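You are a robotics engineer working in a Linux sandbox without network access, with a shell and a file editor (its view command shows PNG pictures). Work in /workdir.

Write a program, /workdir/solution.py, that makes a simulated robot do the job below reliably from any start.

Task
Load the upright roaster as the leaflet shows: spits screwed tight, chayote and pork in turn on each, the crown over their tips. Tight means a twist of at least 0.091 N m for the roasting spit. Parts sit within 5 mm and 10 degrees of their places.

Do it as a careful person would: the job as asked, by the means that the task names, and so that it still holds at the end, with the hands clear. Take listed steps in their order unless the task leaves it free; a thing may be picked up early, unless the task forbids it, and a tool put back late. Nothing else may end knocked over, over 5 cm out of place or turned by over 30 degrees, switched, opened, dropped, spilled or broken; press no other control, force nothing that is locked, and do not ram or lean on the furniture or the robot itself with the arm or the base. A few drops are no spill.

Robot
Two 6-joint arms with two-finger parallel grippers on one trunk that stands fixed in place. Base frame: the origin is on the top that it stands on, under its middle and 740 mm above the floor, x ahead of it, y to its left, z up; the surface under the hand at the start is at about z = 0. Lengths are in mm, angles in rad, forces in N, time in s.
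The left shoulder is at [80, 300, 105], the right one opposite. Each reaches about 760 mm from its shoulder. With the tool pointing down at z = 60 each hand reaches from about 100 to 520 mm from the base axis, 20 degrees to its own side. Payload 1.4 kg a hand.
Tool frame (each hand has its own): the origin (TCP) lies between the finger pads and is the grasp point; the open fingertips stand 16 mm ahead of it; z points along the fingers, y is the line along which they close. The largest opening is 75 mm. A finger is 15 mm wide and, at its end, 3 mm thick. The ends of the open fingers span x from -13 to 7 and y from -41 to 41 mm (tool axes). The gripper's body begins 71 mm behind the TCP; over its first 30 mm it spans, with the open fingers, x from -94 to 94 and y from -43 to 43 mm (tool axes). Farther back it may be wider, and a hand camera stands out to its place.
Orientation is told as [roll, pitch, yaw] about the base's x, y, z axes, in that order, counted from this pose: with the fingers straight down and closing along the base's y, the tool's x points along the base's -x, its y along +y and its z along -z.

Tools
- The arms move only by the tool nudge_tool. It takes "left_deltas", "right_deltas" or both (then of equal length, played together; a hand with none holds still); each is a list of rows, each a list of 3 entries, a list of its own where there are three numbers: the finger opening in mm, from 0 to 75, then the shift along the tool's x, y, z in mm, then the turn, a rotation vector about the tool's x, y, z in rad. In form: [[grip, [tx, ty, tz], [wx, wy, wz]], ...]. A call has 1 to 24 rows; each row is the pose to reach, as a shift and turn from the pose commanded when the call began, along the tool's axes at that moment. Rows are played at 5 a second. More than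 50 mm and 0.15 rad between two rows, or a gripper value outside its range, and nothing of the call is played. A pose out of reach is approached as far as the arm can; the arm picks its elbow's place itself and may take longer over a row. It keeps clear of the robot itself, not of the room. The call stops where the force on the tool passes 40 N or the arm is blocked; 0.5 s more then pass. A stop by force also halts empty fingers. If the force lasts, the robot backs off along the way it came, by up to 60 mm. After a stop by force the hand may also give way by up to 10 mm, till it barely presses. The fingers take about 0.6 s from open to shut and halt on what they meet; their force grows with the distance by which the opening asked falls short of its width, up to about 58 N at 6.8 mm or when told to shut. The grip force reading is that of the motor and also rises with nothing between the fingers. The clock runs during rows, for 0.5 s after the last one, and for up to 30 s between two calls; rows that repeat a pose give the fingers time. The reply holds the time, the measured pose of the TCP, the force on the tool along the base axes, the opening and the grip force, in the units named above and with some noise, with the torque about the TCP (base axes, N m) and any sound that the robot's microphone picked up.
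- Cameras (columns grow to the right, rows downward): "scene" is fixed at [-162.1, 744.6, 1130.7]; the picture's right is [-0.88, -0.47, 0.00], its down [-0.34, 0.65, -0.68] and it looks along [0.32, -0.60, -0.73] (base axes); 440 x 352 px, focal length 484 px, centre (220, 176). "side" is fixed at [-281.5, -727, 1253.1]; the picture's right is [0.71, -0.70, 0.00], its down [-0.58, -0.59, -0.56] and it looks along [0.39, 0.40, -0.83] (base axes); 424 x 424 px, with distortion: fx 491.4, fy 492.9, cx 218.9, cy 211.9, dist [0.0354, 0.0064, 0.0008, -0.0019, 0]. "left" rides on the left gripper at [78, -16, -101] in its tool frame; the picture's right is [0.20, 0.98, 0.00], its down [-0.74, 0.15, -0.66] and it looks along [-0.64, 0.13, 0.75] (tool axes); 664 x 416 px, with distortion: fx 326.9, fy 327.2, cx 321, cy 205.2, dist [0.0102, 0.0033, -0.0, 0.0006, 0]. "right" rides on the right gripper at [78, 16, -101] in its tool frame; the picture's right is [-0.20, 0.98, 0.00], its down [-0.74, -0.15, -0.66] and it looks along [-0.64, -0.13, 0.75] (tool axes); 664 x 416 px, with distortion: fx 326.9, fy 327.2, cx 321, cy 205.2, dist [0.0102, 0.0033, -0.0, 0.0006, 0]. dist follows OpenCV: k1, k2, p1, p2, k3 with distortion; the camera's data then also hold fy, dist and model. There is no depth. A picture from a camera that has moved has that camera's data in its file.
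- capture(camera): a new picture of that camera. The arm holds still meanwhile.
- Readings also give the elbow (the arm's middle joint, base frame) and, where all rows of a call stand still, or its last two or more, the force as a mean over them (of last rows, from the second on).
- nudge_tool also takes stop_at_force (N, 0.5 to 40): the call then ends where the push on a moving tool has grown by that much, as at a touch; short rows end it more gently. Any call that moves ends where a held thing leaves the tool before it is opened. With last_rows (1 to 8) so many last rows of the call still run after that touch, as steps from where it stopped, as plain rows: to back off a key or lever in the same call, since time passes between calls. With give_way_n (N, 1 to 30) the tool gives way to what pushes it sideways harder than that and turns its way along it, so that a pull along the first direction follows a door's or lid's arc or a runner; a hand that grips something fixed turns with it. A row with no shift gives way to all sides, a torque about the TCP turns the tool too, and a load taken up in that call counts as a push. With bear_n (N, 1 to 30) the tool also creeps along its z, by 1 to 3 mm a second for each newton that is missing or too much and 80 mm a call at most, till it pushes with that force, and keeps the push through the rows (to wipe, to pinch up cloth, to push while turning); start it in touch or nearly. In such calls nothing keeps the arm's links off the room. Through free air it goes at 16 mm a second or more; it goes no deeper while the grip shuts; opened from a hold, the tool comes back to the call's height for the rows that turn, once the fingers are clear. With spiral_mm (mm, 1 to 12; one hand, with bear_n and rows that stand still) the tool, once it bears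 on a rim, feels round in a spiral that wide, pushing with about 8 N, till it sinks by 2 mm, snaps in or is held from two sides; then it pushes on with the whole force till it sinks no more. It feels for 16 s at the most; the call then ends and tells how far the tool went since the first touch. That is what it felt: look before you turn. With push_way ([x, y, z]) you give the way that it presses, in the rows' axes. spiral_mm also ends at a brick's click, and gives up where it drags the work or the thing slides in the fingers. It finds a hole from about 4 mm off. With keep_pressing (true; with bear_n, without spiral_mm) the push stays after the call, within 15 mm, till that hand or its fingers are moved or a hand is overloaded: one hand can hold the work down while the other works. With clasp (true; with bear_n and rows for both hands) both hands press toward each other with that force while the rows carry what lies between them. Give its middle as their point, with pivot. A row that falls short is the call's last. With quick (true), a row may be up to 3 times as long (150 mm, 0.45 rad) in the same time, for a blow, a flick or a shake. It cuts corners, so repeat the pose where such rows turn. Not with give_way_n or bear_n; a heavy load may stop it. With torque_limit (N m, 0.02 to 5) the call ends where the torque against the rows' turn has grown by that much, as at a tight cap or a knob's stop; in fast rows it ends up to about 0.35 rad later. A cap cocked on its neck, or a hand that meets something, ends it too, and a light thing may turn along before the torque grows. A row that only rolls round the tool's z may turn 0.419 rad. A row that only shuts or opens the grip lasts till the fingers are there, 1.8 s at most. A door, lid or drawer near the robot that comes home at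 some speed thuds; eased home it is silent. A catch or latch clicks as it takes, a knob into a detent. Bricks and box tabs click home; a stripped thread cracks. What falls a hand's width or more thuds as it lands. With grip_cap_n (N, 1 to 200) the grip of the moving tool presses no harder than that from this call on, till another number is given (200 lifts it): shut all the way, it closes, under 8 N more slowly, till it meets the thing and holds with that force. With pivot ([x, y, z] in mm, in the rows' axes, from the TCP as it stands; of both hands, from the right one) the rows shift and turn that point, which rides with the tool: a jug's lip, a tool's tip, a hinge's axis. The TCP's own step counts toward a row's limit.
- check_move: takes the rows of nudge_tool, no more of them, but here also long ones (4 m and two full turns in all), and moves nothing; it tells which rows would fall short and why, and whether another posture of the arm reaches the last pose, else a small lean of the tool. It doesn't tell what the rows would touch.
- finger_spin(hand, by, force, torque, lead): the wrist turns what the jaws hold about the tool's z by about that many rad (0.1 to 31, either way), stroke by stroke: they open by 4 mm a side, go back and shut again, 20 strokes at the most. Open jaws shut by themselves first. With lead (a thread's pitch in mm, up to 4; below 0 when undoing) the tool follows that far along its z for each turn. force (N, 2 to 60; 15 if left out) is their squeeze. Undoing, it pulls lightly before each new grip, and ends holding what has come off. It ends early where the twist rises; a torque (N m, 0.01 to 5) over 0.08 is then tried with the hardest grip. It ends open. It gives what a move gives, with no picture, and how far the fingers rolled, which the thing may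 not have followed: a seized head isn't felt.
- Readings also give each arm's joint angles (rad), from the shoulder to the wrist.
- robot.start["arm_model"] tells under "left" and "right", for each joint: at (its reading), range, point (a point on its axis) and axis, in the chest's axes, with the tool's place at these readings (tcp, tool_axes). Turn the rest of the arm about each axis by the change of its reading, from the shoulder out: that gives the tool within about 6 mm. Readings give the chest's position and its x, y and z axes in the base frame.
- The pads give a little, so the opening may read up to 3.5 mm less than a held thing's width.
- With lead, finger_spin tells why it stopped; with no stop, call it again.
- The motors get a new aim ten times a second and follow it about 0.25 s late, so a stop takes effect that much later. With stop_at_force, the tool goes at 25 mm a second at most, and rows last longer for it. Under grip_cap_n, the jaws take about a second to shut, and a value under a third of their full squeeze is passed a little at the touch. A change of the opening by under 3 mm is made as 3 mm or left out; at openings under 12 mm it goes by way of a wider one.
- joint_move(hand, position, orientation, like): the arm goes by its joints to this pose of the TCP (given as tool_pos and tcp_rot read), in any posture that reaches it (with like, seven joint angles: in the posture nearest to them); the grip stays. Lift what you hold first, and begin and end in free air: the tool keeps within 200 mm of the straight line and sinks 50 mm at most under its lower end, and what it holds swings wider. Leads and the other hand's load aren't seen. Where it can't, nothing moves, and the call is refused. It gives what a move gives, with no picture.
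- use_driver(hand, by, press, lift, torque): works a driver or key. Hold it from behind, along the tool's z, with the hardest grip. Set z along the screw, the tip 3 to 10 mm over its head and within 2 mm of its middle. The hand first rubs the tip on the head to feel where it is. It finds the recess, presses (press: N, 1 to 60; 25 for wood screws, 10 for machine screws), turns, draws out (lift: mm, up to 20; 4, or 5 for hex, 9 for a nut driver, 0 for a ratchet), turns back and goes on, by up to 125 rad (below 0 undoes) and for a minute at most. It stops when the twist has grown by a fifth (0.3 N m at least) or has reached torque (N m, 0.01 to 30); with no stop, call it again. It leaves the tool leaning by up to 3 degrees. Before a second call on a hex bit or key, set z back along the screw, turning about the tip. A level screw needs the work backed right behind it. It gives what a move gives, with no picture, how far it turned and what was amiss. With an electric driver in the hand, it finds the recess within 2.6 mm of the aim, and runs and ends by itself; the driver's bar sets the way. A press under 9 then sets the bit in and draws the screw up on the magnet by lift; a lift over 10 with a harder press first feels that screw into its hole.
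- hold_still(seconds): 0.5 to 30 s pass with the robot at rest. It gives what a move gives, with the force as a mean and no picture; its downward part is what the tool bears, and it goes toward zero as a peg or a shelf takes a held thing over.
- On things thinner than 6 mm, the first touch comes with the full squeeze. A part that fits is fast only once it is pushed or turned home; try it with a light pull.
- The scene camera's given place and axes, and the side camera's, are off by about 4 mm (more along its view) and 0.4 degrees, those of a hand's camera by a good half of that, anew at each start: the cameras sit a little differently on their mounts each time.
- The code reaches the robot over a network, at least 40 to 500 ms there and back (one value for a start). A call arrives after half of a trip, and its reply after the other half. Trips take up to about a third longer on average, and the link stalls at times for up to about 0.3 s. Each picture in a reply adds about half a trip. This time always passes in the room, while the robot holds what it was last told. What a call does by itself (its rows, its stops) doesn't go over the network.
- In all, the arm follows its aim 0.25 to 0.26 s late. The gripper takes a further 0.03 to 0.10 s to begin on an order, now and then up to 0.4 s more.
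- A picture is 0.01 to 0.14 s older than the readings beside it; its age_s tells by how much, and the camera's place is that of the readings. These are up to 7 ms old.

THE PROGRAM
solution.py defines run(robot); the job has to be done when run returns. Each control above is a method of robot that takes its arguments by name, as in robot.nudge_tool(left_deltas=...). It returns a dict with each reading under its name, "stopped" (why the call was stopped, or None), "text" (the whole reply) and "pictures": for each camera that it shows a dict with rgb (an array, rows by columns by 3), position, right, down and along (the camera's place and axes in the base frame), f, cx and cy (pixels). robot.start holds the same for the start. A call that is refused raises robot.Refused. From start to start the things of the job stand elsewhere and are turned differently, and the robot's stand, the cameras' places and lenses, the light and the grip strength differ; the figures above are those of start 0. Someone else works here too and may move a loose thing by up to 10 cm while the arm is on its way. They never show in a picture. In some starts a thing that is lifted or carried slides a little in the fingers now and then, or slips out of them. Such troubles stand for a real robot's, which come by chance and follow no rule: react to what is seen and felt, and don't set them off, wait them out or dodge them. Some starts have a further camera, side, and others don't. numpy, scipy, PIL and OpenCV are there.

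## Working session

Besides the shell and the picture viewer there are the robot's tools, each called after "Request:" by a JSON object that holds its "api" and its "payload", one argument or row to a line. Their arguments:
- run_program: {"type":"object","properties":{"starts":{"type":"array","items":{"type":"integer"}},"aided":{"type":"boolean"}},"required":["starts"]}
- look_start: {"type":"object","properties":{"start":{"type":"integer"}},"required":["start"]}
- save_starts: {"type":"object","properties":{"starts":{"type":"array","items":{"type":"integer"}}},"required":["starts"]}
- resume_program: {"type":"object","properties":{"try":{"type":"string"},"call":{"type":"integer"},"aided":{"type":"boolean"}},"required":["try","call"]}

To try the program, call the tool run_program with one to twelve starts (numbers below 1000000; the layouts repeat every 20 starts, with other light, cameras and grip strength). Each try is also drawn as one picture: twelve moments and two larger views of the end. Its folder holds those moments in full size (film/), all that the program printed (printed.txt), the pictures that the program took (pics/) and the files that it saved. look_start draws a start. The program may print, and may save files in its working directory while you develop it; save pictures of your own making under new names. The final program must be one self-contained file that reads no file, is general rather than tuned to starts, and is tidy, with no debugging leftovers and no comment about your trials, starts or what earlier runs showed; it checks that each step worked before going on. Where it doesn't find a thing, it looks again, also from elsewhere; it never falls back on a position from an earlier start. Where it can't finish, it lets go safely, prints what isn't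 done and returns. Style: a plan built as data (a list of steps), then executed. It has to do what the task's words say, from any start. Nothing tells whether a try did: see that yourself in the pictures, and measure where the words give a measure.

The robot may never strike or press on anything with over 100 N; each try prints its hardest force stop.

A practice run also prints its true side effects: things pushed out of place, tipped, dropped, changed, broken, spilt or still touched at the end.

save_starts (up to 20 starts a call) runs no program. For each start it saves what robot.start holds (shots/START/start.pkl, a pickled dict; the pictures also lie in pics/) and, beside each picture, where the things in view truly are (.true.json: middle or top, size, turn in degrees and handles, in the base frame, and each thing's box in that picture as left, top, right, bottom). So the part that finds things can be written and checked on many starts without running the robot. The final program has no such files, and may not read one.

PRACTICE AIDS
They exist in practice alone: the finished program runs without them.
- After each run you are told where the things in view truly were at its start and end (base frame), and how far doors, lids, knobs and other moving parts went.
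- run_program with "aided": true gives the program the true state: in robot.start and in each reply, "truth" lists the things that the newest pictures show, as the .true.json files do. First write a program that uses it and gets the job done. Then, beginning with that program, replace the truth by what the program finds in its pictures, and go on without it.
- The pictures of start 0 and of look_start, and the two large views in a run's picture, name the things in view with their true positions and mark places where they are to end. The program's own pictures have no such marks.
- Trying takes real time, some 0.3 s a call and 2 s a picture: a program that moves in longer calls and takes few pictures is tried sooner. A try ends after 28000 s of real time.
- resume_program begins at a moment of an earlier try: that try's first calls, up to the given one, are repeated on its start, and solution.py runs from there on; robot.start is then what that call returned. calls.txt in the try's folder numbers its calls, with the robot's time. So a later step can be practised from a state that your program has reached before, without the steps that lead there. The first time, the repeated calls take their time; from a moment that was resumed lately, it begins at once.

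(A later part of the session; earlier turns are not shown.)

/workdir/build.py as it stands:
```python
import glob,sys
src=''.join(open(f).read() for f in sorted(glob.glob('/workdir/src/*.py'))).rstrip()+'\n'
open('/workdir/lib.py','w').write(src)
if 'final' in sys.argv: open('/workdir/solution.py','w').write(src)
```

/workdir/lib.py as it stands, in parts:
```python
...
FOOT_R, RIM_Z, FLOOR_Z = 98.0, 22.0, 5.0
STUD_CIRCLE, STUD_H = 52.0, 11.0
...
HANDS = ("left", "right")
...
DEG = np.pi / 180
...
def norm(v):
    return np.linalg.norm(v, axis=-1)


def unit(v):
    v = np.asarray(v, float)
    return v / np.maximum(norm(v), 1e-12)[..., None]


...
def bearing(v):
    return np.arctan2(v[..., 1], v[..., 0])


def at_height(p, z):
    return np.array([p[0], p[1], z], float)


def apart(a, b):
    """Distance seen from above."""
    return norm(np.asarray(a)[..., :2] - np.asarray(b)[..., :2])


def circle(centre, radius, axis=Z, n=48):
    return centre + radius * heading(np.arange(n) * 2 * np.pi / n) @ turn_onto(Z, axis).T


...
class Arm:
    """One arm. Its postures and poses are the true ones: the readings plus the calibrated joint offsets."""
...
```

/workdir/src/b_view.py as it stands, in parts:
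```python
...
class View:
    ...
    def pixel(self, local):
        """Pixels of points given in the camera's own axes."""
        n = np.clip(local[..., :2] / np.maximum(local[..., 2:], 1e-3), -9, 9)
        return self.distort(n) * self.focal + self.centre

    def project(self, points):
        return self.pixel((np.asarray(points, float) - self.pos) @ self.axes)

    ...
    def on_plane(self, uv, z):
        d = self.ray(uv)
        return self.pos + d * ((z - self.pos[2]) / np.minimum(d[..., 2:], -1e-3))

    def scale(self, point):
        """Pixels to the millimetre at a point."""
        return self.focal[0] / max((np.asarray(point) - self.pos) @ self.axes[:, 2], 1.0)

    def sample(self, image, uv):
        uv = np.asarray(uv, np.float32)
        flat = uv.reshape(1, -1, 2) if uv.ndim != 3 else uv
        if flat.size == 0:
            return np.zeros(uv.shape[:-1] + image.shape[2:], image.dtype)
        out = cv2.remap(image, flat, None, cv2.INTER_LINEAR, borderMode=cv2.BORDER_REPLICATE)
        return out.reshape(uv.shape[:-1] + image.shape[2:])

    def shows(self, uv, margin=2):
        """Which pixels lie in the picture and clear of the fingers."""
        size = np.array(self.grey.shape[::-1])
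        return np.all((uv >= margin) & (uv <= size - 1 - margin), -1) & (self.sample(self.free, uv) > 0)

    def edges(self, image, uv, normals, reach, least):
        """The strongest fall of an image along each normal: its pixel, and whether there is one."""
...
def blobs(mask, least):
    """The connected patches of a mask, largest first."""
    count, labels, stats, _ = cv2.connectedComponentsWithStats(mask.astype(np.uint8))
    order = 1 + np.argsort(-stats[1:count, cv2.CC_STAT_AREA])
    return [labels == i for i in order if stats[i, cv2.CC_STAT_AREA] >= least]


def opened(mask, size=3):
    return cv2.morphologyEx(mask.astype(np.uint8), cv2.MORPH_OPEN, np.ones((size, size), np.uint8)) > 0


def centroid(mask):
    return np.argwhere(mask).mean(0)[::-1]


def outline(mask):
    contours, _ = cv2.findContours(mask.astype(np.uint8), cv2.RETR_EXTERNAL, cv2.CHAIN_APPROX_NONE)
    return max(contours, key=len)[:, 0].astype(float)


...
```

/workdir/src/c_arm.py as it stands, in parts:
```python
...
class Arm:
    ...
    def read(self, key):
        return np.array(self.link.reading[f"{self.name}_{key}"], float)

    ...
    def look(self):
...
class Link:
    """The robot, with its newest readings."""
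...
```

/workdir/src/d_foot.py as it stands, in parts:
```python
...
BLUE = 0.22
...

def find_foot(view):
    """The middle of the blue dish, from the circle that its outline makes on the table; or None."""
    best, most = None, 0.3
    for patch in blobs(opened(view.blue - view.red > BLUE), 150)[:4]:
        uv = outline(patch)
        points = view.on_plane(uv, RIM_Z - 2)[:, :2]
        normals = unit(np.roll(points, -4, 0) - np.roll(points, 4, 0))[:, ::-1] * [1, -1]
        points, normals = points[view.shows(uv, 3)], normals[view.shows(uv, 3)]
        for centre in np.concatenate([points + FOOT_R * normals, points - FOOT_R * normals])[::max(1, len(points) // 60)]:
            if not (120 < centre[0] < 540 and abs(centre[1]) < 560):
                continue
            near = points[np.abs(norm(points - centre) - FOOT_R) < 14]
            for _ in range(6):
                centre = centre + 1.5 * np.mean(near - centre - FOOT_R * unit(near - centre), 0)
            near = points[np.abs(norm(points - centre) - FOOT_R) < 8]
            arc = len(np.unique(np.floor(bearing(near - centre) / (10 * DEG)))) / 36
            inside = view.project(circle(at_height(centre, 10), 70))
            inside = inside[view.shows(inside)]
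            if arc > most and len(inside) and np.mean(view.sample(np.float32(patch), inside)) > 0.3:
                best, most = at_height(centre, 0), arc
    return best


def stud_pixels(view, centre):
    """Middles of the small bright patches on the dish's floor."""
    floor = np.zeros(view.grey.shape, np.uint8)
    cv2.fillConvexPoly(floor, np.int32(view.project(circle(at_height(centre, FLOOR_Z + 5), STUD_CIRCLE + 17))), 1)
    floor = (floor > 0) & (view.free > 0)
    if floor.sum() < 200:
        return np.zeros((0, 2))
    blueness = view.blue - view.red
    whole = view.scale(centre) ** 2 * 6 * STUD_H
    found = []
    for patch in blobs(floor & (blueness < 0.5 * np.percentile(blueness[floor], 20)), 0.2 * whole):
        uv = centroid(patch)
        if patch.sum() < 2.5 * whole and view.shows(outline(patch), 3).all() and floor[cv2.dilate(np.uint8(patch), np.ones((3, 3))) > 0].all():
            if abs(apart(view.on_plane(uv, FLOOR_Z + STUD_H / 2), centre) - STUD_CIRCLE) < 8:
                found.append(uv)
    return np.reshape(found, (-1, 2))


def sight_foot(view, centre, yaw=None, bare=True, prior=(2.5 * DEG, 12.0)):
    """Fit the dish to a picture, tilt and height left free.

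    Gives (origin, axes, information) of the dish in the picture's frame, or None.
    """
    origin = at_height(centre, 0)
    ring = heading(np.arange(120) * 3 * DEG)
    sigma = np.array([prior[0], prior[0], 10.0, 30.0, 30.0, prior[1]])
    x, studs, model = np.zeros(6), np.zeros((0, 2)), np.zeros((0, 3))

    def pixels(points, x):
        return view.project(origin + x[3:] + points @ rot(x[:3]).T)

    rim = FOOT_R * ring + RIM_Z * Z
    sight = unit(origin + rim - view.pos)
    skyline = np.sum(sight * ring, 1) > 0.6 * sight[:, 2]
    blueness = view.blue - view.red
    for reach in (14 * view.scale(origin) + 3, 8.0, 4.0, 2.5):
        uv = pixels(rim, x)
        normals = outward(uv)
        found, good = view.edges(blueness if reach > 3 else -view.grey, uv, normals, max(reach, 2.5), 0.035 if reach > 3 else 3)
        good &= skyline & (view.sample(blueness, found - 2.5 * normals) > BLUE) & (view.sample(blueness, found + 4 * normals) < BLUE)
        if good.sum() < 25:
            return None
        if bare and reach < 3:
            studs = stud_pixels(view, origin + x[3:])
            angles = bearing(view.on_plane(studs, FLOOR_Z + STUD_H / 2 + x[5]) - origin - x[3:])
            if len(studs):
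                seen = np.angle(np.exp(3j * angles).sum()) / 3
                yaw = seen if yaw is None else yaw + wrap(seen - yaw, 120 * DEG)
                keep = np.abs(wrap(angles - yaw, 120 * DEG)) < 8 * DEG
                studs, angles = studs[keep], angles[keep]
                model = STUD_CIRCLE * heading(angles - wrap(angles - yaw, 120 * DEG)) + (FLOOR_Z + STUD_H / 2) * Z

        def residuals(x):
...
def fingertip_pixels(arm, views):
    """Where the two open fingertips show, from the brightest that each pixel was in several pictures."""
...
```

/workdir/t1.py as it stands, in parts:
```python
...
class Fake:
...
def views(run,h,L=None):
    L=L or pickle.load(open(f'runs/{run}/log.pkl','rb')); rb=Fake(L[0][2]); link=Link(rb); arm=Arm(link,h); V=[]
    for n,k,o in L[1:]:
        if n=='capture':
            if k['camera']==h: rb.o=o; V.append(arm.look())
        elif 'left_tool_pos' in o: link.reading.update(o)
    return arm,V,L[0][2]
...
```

View /workdir/v/a.png

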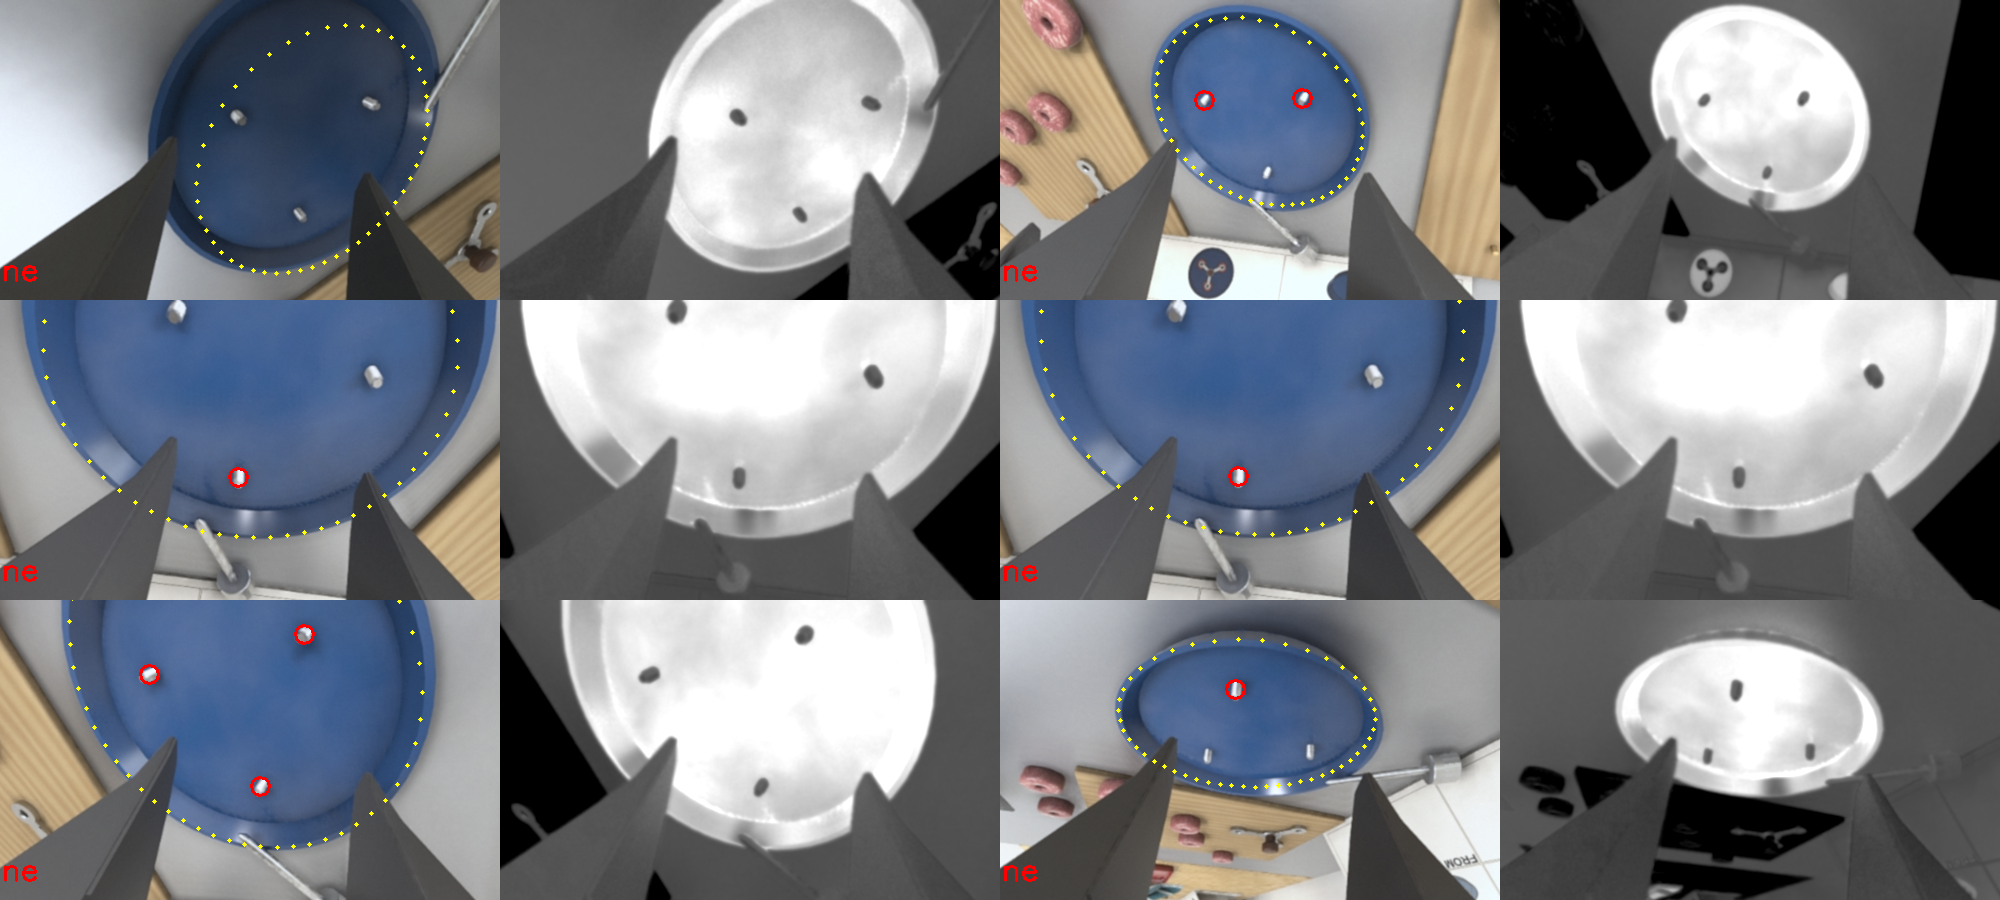

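```bash
cd /workdir; python3 - <<'E'
s=open('src/d_foot.py').read()
a=s.index("def find_foot"); b=s.index("def stud_pixels")
s=s[:a]+'''def find_foot(view):
    """The middle of the blue dish, from the circle that its outline makes at the rim's height; or None.

    A circle that comes out too wide or too narrow tells how far off the camera's height is.
    """
    best, most = None, 0.3
    chance = np.random.default_rng(0)
    for patch in blobs(opened(view.blue - view.red > BLUE), 150)[:4]:
        uv = outline(patch)
        points = view.on_plane(uv[view.shows(uv, 3)], RIM_Z)[:, :2]
        if len(points) < 30:
            continue
        terms = np.column_stack([2 * points, np.ones(len(points))])
        for _ in range(80):
            near = chance.choice(len(points), 3, replace=False)
            for _ in range(2):
                *centre, rest = np.linalg.lstsq(terms[near], norm(points[near]) ** 2, rcond=None)[0]
                radius = np.sqrt(max(rest + norm(centre) ** 2, 0))
                near = np.abs(norm(points - centre) - radius) < 2.5 + 1 / view.scale(at_height(centre, 0))
            if not (0.8 < radius / FOOT_R < 1.25 and 120 < centre[0] < 560 and abs(centre[1]) < 600):
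                continue
            arc = len(np.unique(np.floor(bearing(points[near] - centre) / (5 * DEG)))) / 72
            inside = view.project(circle(at_height(centre, RIM_Z), 0.75 * radius))
            if arc > most and view.sample(np.float32(patch), inside[view.shows(inside)]).sum() > 12:
                best, most = view.pos + (at_height(centre, RIM_Z) - view.pos) * FOOT_R / radius - RIM_Z * Z, arc
    return best


def stud_pixels(view, origin):
    """Middles of the small patches that aren't blue on the dish's floor."""
    middle = origin + (FLOOR_Z + STUD_H / 2) * Z
    floor = np.zeros(view.grey.shape, np.uint8)
    cv2.fillConvexPoly(floor, np.int32(view.project(circle(middle, STUD_CIRCLE + 20))), 1)
    floor = (floor > 0) & (view.free > 0)
    if floor.sum() < 200:
        return np.zeros((0, 2))
    blueness = view.blue - view.red
    dull = floor & (blueness < 0.55 * np.percentile(blueness[floor], 20))
    inner = cv2.erode(np.uint8(floor), np.ones((3, 3)), borderValue=0) > 0
    whole = view.scale(middle) ** 2 * 6 * STUD_H
    found = np.reshape([centroid(p) for p in blobs(dull, 0.15 * whole) if p.sum() < 2.5 * whole and inner[p].all()], (-1, 2))
    return found[np.abs(apart(view.on_plane(found, middle[2]), middle) - STUD_CIRCLE) < 8]


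'''+s[s.index("def sight_foot"):]
s=s.replace("def sight_foot(view, centre, yaw=None","def sight_foot(view, origin, yaw=None").replace("    origin = at_height(centre, 0)\n    ring","    ring")
s=s.replace("(14 * view.scale(origin) + 3, 8.0, 4.0, 2.5)","(8 * view.scale(origin) + 3, 6.0, 3.5, 2.5)")
s=s.replace("view.on_plane(studs, FLOOR_Z + STUD_H / 2 + x[5])","view.on_plane(studs, origin[2] + x[5] + FLOOR_Z + STUD_H / 2)")
s=s.replace("30.0, 30.0, prior[1]])","30.0, 30.0, prior[1]]) / 0.7")
open('src/d_foot.py','w').write(s)
E
python3 build.py; python3 t1.py 2>&1 | grep -v time
```

```text
[ WARN:0@22.459] global loadsave.cpp:1063 imwrite_ Unsupported depth image for selected encoder is fallbacked to CV_8U.
003_start5 left found 29 23 29 gain [0.91 1.01 1.09] [0.01 0.   0.01] spread 0.08924438198609716
   23 [-0.09 -0.44  1.65 -0.06 -1.96 -0.44] [ 0.17 -0.21  0.9 ] [-0.41  0.08  0.12] [-6.46 -3.9 ] -1.0 1.68
   12 [-0.4  -0.74  2.24 -0.38 -1.85 -0.3 ] [0.33 0.11 0.59] [-0.37 -0.02  0.03] [-5.42 -1.62] -0.2 1.41
   11 [ 0.01 -0.15  1.2   0.04 -1.9  -0.46] [-0.02 -0.25  0.67] [-0.29  0.16  0.08] [-5.35 -4.96] -1.7 1.79
003_start5 right found 29 20 29 gain [1.   0.99 1.01] [0. 0. 0.] spread 0.10898912608440996
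   20 [ 0.79  1.48 -1.3  -2.08 -0.34 -0.38] [ 2.05 -0.71  0.5 ] [-0.05 -0.08  0.  ] [10.48  8.78] 6.0 3.10
   10 [ 0.35  1.81 -1.84 -1.89 -0.32 -0.76] [ 2.38 -0.97 -0.06] [0.   0.01 0.06] [13.3   7.36] 4.9 2.96
   10 [ 2.2   2.73 -2.27 -2.37 -0.77 -0.54] [ 2.35 -0.38  0.66] [-0.21 -0.21 -0.01] [31.22 14.05] 6.1 3.28
003_start4 left found 29 17 29 gain [0.96 1.01 1.04] [0.01 0.   0.01] spread 0.10673648439879711
   17 [-0.06  0.24 -0.09 -0.27  0.1   0.16] [0.49 1.25 1.6 ] [-0.35  0.11  0.04] [ 2.24 -1.09] -0.3 2.57
   9 [-0.   -0.35  0.92 -0.71  0.1  -0.34] [0.32 1.16 1.76] [-0.36  0.15  0.  ] [-0.35 -0.11] -0.8 2.92
   8 [ 0.27 -0.14  0.28 -0.47  0.15  0.72] [0.27 1.45 1.31] [-0.17  0.07  0.04] [ 0.29 -2.13] -0.2 1.99
003_start4 right found 29 19 29 gain [0.98 1.   1.02] [0.01 0.   0.01] spread 0.08253425987237321
   19 [-0.13 -0.27  1.34 -0.88 -1.68  0.78] [ 0.07 -1.99 -0.9 ] [-0.27 -0.03 -0.03] [-1.89  3.59] 0.7 2.06
   10 [-0.12 -0.06  1.05 -0.81 -1.72  0.76] [ 0.03 -2.13 -1.03] [-0.26 -0.02 -0.01] [-1.62  4.06] 0.6 1.96
   9 [-0.23 -0.36  1.46 -0.99 -1.63  0.83] [-0.08 -1.95 -0.97] [-0.19 -0.07 -0.05] [-0.9   3.23] 0.8 2.05
003_start11 left found 29 8 29 gain [0.95 1.   1.06] [0.01 0.   0.01] spread 0.1278796293509168
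   8 [-0.54 -0.59  1.07  1.9  -1.66 -1.41] [-5.88  3.2   9.71] [ 0.08 -0.08 -0.02] [-8.9   2.09] -1.2 1.54
   4 [-0.5  -0.43  1.11  1.73 -1.83 -1.76] [-5.75  2.88  9.04] [ 0.08 -0.04 -0.03] [-8.7   0.62] -1.3 1.44
   4 [-0.43 -0.38  0.93  1.83 -1.47 -1.23] [-5.69  2.69  8.8 ] [ 0.04 -0.01 -0.25] [-8.87  1.81] -1.2 1.77
003_start11 right found 29 18 29 gain [0.97 1.01 1.03] [0.01 0.   0.01] spread 0.07712518535787646
   18 [ 0.01  0.08  0.26 -0.4  -0.95 -5.7 ] [-3.49  0.58  5.81] [-0.22  0.19 -0.08] [-0.94  0.21] 1.5 1.58
   9 [-0.24 -0.46  0.86 -0.61 -0.9  -5.48] [-3.79  0.8   5.49] [-0.1   0.1  -0.07] [-1.39 -2.05] 1.2 1.78
   9 [ 0.23  0.41 -0.06 -0.32 -0.89 -5.65] [-3.49  0.54  5.81] [-0.22  0.19 -0.04] [-0.45  1.7 ] 1.4 1.24
```

```bash
cd /workdir; python3 - <<'E'
s=open('src/d_foot.py').read()
s=s.replace('''    sight = unit(origin + rim - view.pos)
    skyline = np.sum(sight * ring, 1) > 0.6 * sight[:, 2]
    blueness = view.blue - view.red
''','''    blueness, excess = view.blue - view.red, view.rgb[..., 2] - view.rgb[..., 0]
''')
s=s.replace("view.edges(blueness if reach > 3 else -view.grey, uv, normals, max(reach, 2.5), 0.035 if reach > 3 else 3)","view.edges(excess, uv, normals, reach, 3)")
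s=s.replace("good &= skyline & (view","good &= (view")
open('src/d_foot.py','w').write(s)
E
python3 build.py; python3 t1.py 2>&1 | grep -v time; cat > t2.py <<'E'
from t1 import *
arm,V,st=views('003_start11','left')
print(fingertip_pixels(arm,V)[1], arm.lens.pixel((fingertip_pixels(arm,V)[0]-arm.mount[0])@arm.mount[1]))
a=[]
for s in range(20):
    st=pickle.load(open(f'shots/{s}/start.pkl','rb'))
    for h in HANDS:
        rb=Fake(st); rb.o=st; arm=Arm(Link(rb),h); v=arm.look(); t,p=fingertip_pixels(arm,[v]); n=v.pixel((t-arm.mount[0])@arm.mount[1])
        if len(p): a.append(norm(p[0]-p[1])/norm(n[0]-n[1]))
print(np.round(a,3).tolist())
E
python3 t2.py
```

```text
[ WARN:0@22.778] global loadsave.cpp:1063 imwrite_ Unsupported depth image for selected encoder is fallbacked to CV_8U.
003_start5 left found 29 15 29 gain [0.91 1.01 1.09] [0.01 0.   0.01] spread 0.10125974178804072
   15 [-0.26 -0.31  1.41  0.16 -1.73 -0.39] [ 0.18 -0.07  0.22] [-0.27  0.05  0.03] [-4.4  -2.37] -0.9 1.31
   8 [-0.29 -0.12  1.13  0.2  -1.68 -0.25] [ 0.09  0.12 -0.12] [-0.14  0.01  0.04] [-3.22 -3.22] -0.7 0.85
   7 [-0.31 -0.16  1.34  0.16 -1.73 -0.63] [0.45 0.02 0.27] [-0.3   0.03 -0.04] [-4.65 -1.49] -1.1 1.53
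003_start5 right found 29 9 29 gain [1.   0.99 1.01] [0. 0. 0.] spread 0.07116761318330025
   9 [-0.12 -1.49  1.35 -1.54 -0.22 -1.52] [ 2.06 -1.03  0.82] [-0.11 -0.06  0.1 ] [ 0.54 -6.39] 0.6 2.69
   5 [ 0.46  2.21 -1.72 -1.94  0.2   0.19] [ 2.51 -1.03  0.29] [-0.1   0.04  0.08] [13.65  5.51] -3.6 2.92
   4 [-0.4  -4.14  4.23 -1.56 -0.05 -2.49] [ 2.36 -0.82  0.56] [-0.15 -0.05  0.11] [-12.15 -16.01] 2.8 2.10
003_start4 left found 29 21 29 gain [0.96 1.01 1.04] [0.01 0.   0.01] spread 0.11876608600720497
   21 [-0.84  1.41 -1.86  0.37  0.2  -0.27] [0.11 1.53 1.93] [-0.25  0.02 -0.05] [11.81  0.65] -106.9 3.47
   11 [-0.67  3.05 -1.22 -2.05  0.39  0.58] [0.39 1.32 1.2 ] [-0.2  0.  -0. ] [ 14.85 -10.29] -70.9 3.59
   10 [-0.17 -0.54  0.63 -0.27  0.34  0.5 ] [0.01 1.46 1.93] [-0.22  0.04  0.07] [-0.7   2.96] -120.3 2.96
003_start4 right found 29 23 29 gain [0.98 1.   1.02] [0.01 0.   0.01] spread 0.09020232220831507
   23 [-0.19 -0.36  1.57 -0.98 -1.35  1.44] [-0.41 -2.18 -0.91] [-0.13  0.03 -0.02] [-0.98  2.1 ] 0.4 1.76
   12 [-0.13 -0.52  1.86 -1.27 -1.43  1.39] [-0.52 -1.89 -1.09] [-0.09 -0.13 -0.1 ] [-1.29  2.29] 0.0 1.53
   11 [-0.15 -0.34  1.5  -0.85 -1.3   1.63] [-0.22 -2.3  -0.96] [-0.14  0.04  0.02] [-1.22  2.2 ] 1.0 1.81
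003_start11 left found 29 5 29 gain [0.95 1.   1.06] [0.01 0.   0.01] spread 0.08788888385263034
   5 [-0.43  1.1  -0.13  1.43 -1.38 -0.21] [-1.11  0.97  1.49] [ 0.08 -0.2   0.14] [-6.97 -1.17] 0.1 1.08
   3 [-0.52  1.03  0.17  0.59 -1.52  1.85] [-0.53  0.72  0.8 ] [ 0.02 -0.07  0.3 ] [-5.48 -3.83] 1.9 0.64
   2 [-0.25  1.12 -0.19  1.05 -1.    0.78] [-0.73  0.62  2.38] [-0.02 -0.14  0.06] [-2.26 -1.24] 1.3 1.10
003_start11 right found 29 20 29 gain [0.97 1.01 1.03] [0.01 0.   0.01] spread 0.08429640538116909
   20 [ 0.16 -0.21  0.39 -0.09 -0.82 -5.43] [-3.26  0.57  5.66] [-0.24  0.19 -0.08] [-1.61 -0.98] 1.3 1.85
   10 [ 0.11 -0.05  0.14 -0.04 -0.83 -5.71] [-3.6   0.58  5.89] [-0.16  0.17 -0.1 ] [-0.53 -0.5 ] 1.8 0.89
   10 [ 0.19 -1.16  1.46 -0.35 -0.7  -4.68] [-3.4   0.56  5.53] [-0.19  0.16 -0.01] [-4.61 -3.1 ] 0.2 2.38
[[221.28 135.75]
 [417.25 172.  ]] [[228.12 138.37]
 [412.82 171.11]]
[0.997, 1.029, 0.989, 0.976, 0.995, 1.007, 1.014, 1.027, 1.013, 0.999, 1.002, 0.991, 0.998, 1.002, 0.987, 1.006, 1.008, 1.007, 1.005, 1.013, 1.019, 1.151, 1.062, 1.051, 0.956, 0.993, 1.011, 0.994, 0.992, 0.988, 1.006, 1.012, 1.016, 0.986, 0.989, 0.98, 1.02, 1.067, 1.001, 0.914]
```

```bash
cd /workdir && ls && cat build.py && wc -l src/* && cat src/a_base.py src/b_view.py
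```

```text
__pycache__
build.py
cal.py
cal2.py
cal3.py
dev.py
fing.py
lib.py
mont.py
pics
runs
shots
solution.py
src
start0
t1.py
t2.py
up.py
v
import glob,sys
src=''.join(open(f).read() for f in sorted(glob.glob('/workdir/src/*.py'))).rstrip()+'\n'
open('/workdir/lib.py','w').write(src)
if 'final' in sys.argv: open('/workdir/solution.py','w').write(src)
   99 src/a_base.py
  128 src/b_view.py
  222 src/c_arm.py
  154 src/d_foot.py
  603 total
"""Load the upright roaster: three spits, four layers of rounds, the crown."""
import cv2
import numpy as np
from scipy import ndimage
from scipy.optimize import least_squares

# ---------------------------------------------------------------- the parts (mm)
FOOT_R, RIM_Z, FLOOR_Z = 98.0, 22.0, 5.0
STUD_CIRCLE, STUD_H = 52.0, 11.0
NUT_R, NUT_H, ROD_R, SPIT_L = 14.0, 22.0, 3.0, 112.0
ROUND_R, ROUND_H, HOLE_R = 20.0, 17.0, 5.0
BOARD_Z = 10.0

# ---------------------------------------------------------------- the robot
HANDS = ("left", "right")
JOINTS = [0, 1, 3, 4, 5, 6]
TIP_Z = 16.0
DOWN = np.diag([-1.0, 1.0, -1.0])
X, Y, Z = np.eye(3)
DEG = np.pi / 180


class Trouble(Exception):
    """A step did not work this time."""


# ---------------------------------------------------------------- geometry
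def norm(v):
    return np.linalg.norm(v, axis=-1)


def unit(v):
    v = np.asarray(v, float)
    return v / np.maximum(norm(v), 1e-12)[..., None]


def skew(v):
    m = np.zeros(v.shape + (3,))
    m[..., 2, 1], m[..., 0, 2], m[..., 1, 0] = v[..., 0], v[..., 1], v[..., 2]
    return m - np.swapaxes(m, -1, -2)


def rot(v):
    """Rotation matrices of rotation vectors."""
    v = np.asarray(v, float)
    a = norm(v)[..., None, None]
    k = skew(unit(v))
    return np.eye(3) + np.sin(a) * k + (1 - np.cos(a)) * (k @ k)


def rotvec(m):
    """Rotation vectors of rotation matrices."""
    v = np.stack([m[..., 2, 1] - m[..., 1, 2], m[..., 0, 2] - m[..., 2, 0], m[..., 1, 0] - m[..., 0, 1]], -1)
    return unit(v) * np.arctan2(norm(v), np.trace(m, axis1=-2, axis2=-1) - 1)[..., None]


def turn_onto(a, b):
    """The least rotation that takes direction a to direction b."""
    c = np.cross(unit(a), unit(b))
    return rot(unit(c) * np.arctan2(norm(c), np.dot(unit(a), unit(b))))


def orthonormal(m):
    u, _, vt = np.linalg.svd(m)
    return u @ vt


def wrap(a, period=2 * np.pi):
    return (a + period / 2) % period - period / 2


def heading(a):
    a = np.asarray(a, float)
    return np.stack([np.cos(a), np.sin(a), 0 * a], -1)


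def bearing(v):
    return np.arctan2(v[..., 1], v[..., 0])


def at_height(p, z):
    return np.array([p[0], p[1], z], float)


def apart(a, b):
    """Distance seen from above."""
    return norm(np.asarray(a)[..., :2] - np.asarray(b)[..., :2])


def circle(centre, radius, axis=Z, n=48):
    return centre + radius * heading(np.arange(n) * 2 * np.pi / n) @ turn_onto(Z, axis).T


def tool_axes(yaw, pitch=0.0, lean=0.0):
    """Fingers down, heading along yaw, swung forward by pitch and to the left by lean."""
    yaw, pitch, lean = (np.asarray(a, float)[..., None] for a in np.broadcast_arrays(yaw, pitch, lean))
    return rot(yaw * Z) @ rot(-pitch * Y) @ rot(lean * X) @ DOWN


# ---------------------------------------------------------------- pictures
class View:
    """A picture with its lens and its camera's place; colours are balanced on the grey table."""

    def __init__(self, picture, gain=None):
        self.raw = picture["rgb"].astype(np.float32)
        self.pos = np.array(picture["position"], float)
        self.axes = orthonormal(np.array([picture[k] for k in ("right", "down", "along")], float).T)
        self.focal = np.array([picture["f"], picture.get("fy") or picture["f"]], float)
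        self.centre = np.array([picture["cx"], picture["cy"]], float)
        dist = picture.get("dist")
        self.dist = np.zeros(5) if dist is None else np.array(dist, float)
        self.free = np.ones(self.raw.shape[:2], np.uint8)
        self.balance(neutral_gain(self.raw[::4, ::4].reshape(-1, 3)) if gain is None else gain)

    def balance(self, gain):
        self.gain = gain
        self.rgb = self.raw * np.float32(gain)
        self.grey = self.rgb.mean(2)
        r, g, b = np.moveaxis(np.log(cv2.GaussianBlur(self.rgb, (0, 0), 0.8) + 8), 2, 0)
        self.red, self.blue = r - g, b - g

    def distort(self, n):
        k1, k2, p1, p2, k3 = self.dist
        x, y = n[..., 0], n[..., 1]
        r = np.minimum(x * x + y * y, 3.0)
        g = 1 + r * (k1 + r * (k2 + r * k3))
        return np.stack([x * g + 2 * p1 * x * y + p2 * (r + 2 * x * x),
                         y * g + 2 * p2 * x * y + p1 * (r + 2 * y * y)], -1)

    def pixel(self, local):
        """Pixels of points given in the camera's own axes."""
        n = np.clip(local[..., :2] / np.maximum(local[..., 2:], 1e-3), -9, 9)
        return self.distort(n) * self.focal + self.centre

    def project(self, points):
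        return self.pixel((np.asarray(points, float) - self.pos) @ self.axes)

    def ray(self, uv):
        d = n = (np.asarray(uv, float) - self.centre) / self.focal
        for _ in range(4):
            n = n + d - self.distort(n)
        return unit(np.concatenate([n, np.ones(n.shape[:-1] + (1,))], -1)) @ self.axes.T

    def on_plane(self, uv, z):
        d = self.ray(uv)
        return self.pos + d * ((z - self.pos[2]) / np.minimum(d[..., 2:], -1e-3))

    def scale(self, point):
        """Pixels to the millimetre at a point."""
        return self.focal[0] / max((np.asarray(point) - self.pos) @ self.axes[:, 2], 1.0)

    def sample(self, image, uv):
        uv = np.asarray(uv, np.float32)
        flat = uv.reshape(1, -1, 2) if uv.ndim != 3 else uv
        if flat.size == 0:
            return np.zeros(uv.shape[:-1] + image.shape[2:], image.dtype)
        out = cv2.remap(image, flat, None, cv2.INTER_LINEAR, borderMode=cv2.BORDER_REPLICATE)
        return out.reshape(uv.shape[:-1] + image.shape[2:])

    def shows(self, uv, margin=2):
        """Which pixels lie in the picture and clear of the fingers."""
        size = np.array(self.grey.shape[::-1])
        return np.all((uv >= margin) & (uv <= size - 1 - margin), -1) & (self.sample(self.free, uv) > 0)

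    def edges(self, image, uv, normals, reach, least):
        """The strongest fall of an image along each normal: its pixel, and whether there is one."""
        s = np.arange(-reach - 2, reach + 2.01, 0.5)
        side = normals[:, ::-1] * [1, -1]
        line = uv[:, None] + normals[:, None] * s[:, None]
        profile = sum(self.sample(image, line + k * side[:, None]) for k in (-1, 0, 1)) / 3
        fall = -2 * ndimage.gaussian_filter1d(profile, 1.5, axis=1, order=1)
        k = 4 + np.argmax(fall[:, 4:-4] * (1 - 0.4 * (s[4:-4] / reach) ** 2), 1)
        a, b, c = (fall[np.arange(len(k)), k + i] for i in (-1, 0, 1))
        shift = np.clip(0.5 * (a - c) / np.minimum(a - 2 * b + c, -1e-9), -1, 1)
        found = uv + normals * (s[k] + 0.5 * shift)[:, None]
        return found, (b > least) & (b >= np.maximum(a, c)) & self.shows(found) & self.shows(uv)


def neutral_gain(colours):
    """Gains that turn the commonest faint tint into grey."""
    colours = colours[(colours.max(1) < 245) & (colours.min(1) > 30)]
    tint = np.log(colours / colours.mean(1, keepdims=True))
    warmth = tint[:, 0] - tint[:, 2]
    levels = np.arange(-0.25, 0.4, 0.02)
    near = np.abs(warmth - levels[:, None]) < 0.06
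    return np.exp(-np.median(tint[near[np.argmax(near.sum(1))]], 0)) if near.any() else np.ones(3)


def outward(uv):
    """Unit normals of a closed convex outline."""
    t = np.roll(uv, -1, 0) - np.roll(uv, 1, 0)
    n = unit(t[:, ::-1] * [1, -1])
    return n if np.sum(n * (uv - uv.mean(0))) > 0 else -n


def blobs(mask, least):
    """The connected patches of a mask, largest first."""
    count, labels, stats, _ = cv2.connectedComponentsWithStats(mask.astype(np.uint8))
    order = 1 + np.argsort(-stats[1:count, cv2.CC_STAT_AREA])
    return [labels == i for i in order if stats[i, cv2.CC_STAT_AREA] >= least]


def opened(mask, size=3):
    return cv2.morphologyEx(mask.astype(np.uint8), cv2.MORPH_OPEN, np.ones((size, size), np.uint8)) > 0


def centroid(mask):
    return np.argwhere(mask).mean(0)[::-1]


def outline(mask):
    contours, _ = cv2.findContours(mask.astype(np.uint8), cv2.RETR_EXTERNAL, cv2.CHAIN_APPROX_NONE)
    return max(contours, key=len)[:, 0].astype(float)


def robust_fit(residuals, x, steps, prior, mean=None, soft=0.7, rounds=6):
    """Gauss-Newton with Cauchy weights and a Gaussian prior; gives the fit, its residuals and information."""
    x, prior = np.array(x, float), 1 / np.asarray(prior, float) ** 2
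    mean = np.zeros(len(x)) if mean is None else mean
    for _ in range(rounds):
        r = residuals(x)
        jac = np.stack([(residuals(x + d) - r) / s for d, s in zip(np.diag(steps), steps)], -1)
        weighted = jac.T / (1 + (r / soft) ** 2)
        x -= np.linalg.solve(weighted @ jac + np.diag(prior), weighted @ r + prior * (x - mean))
    return x, residuals(x), weighted @ jac
```

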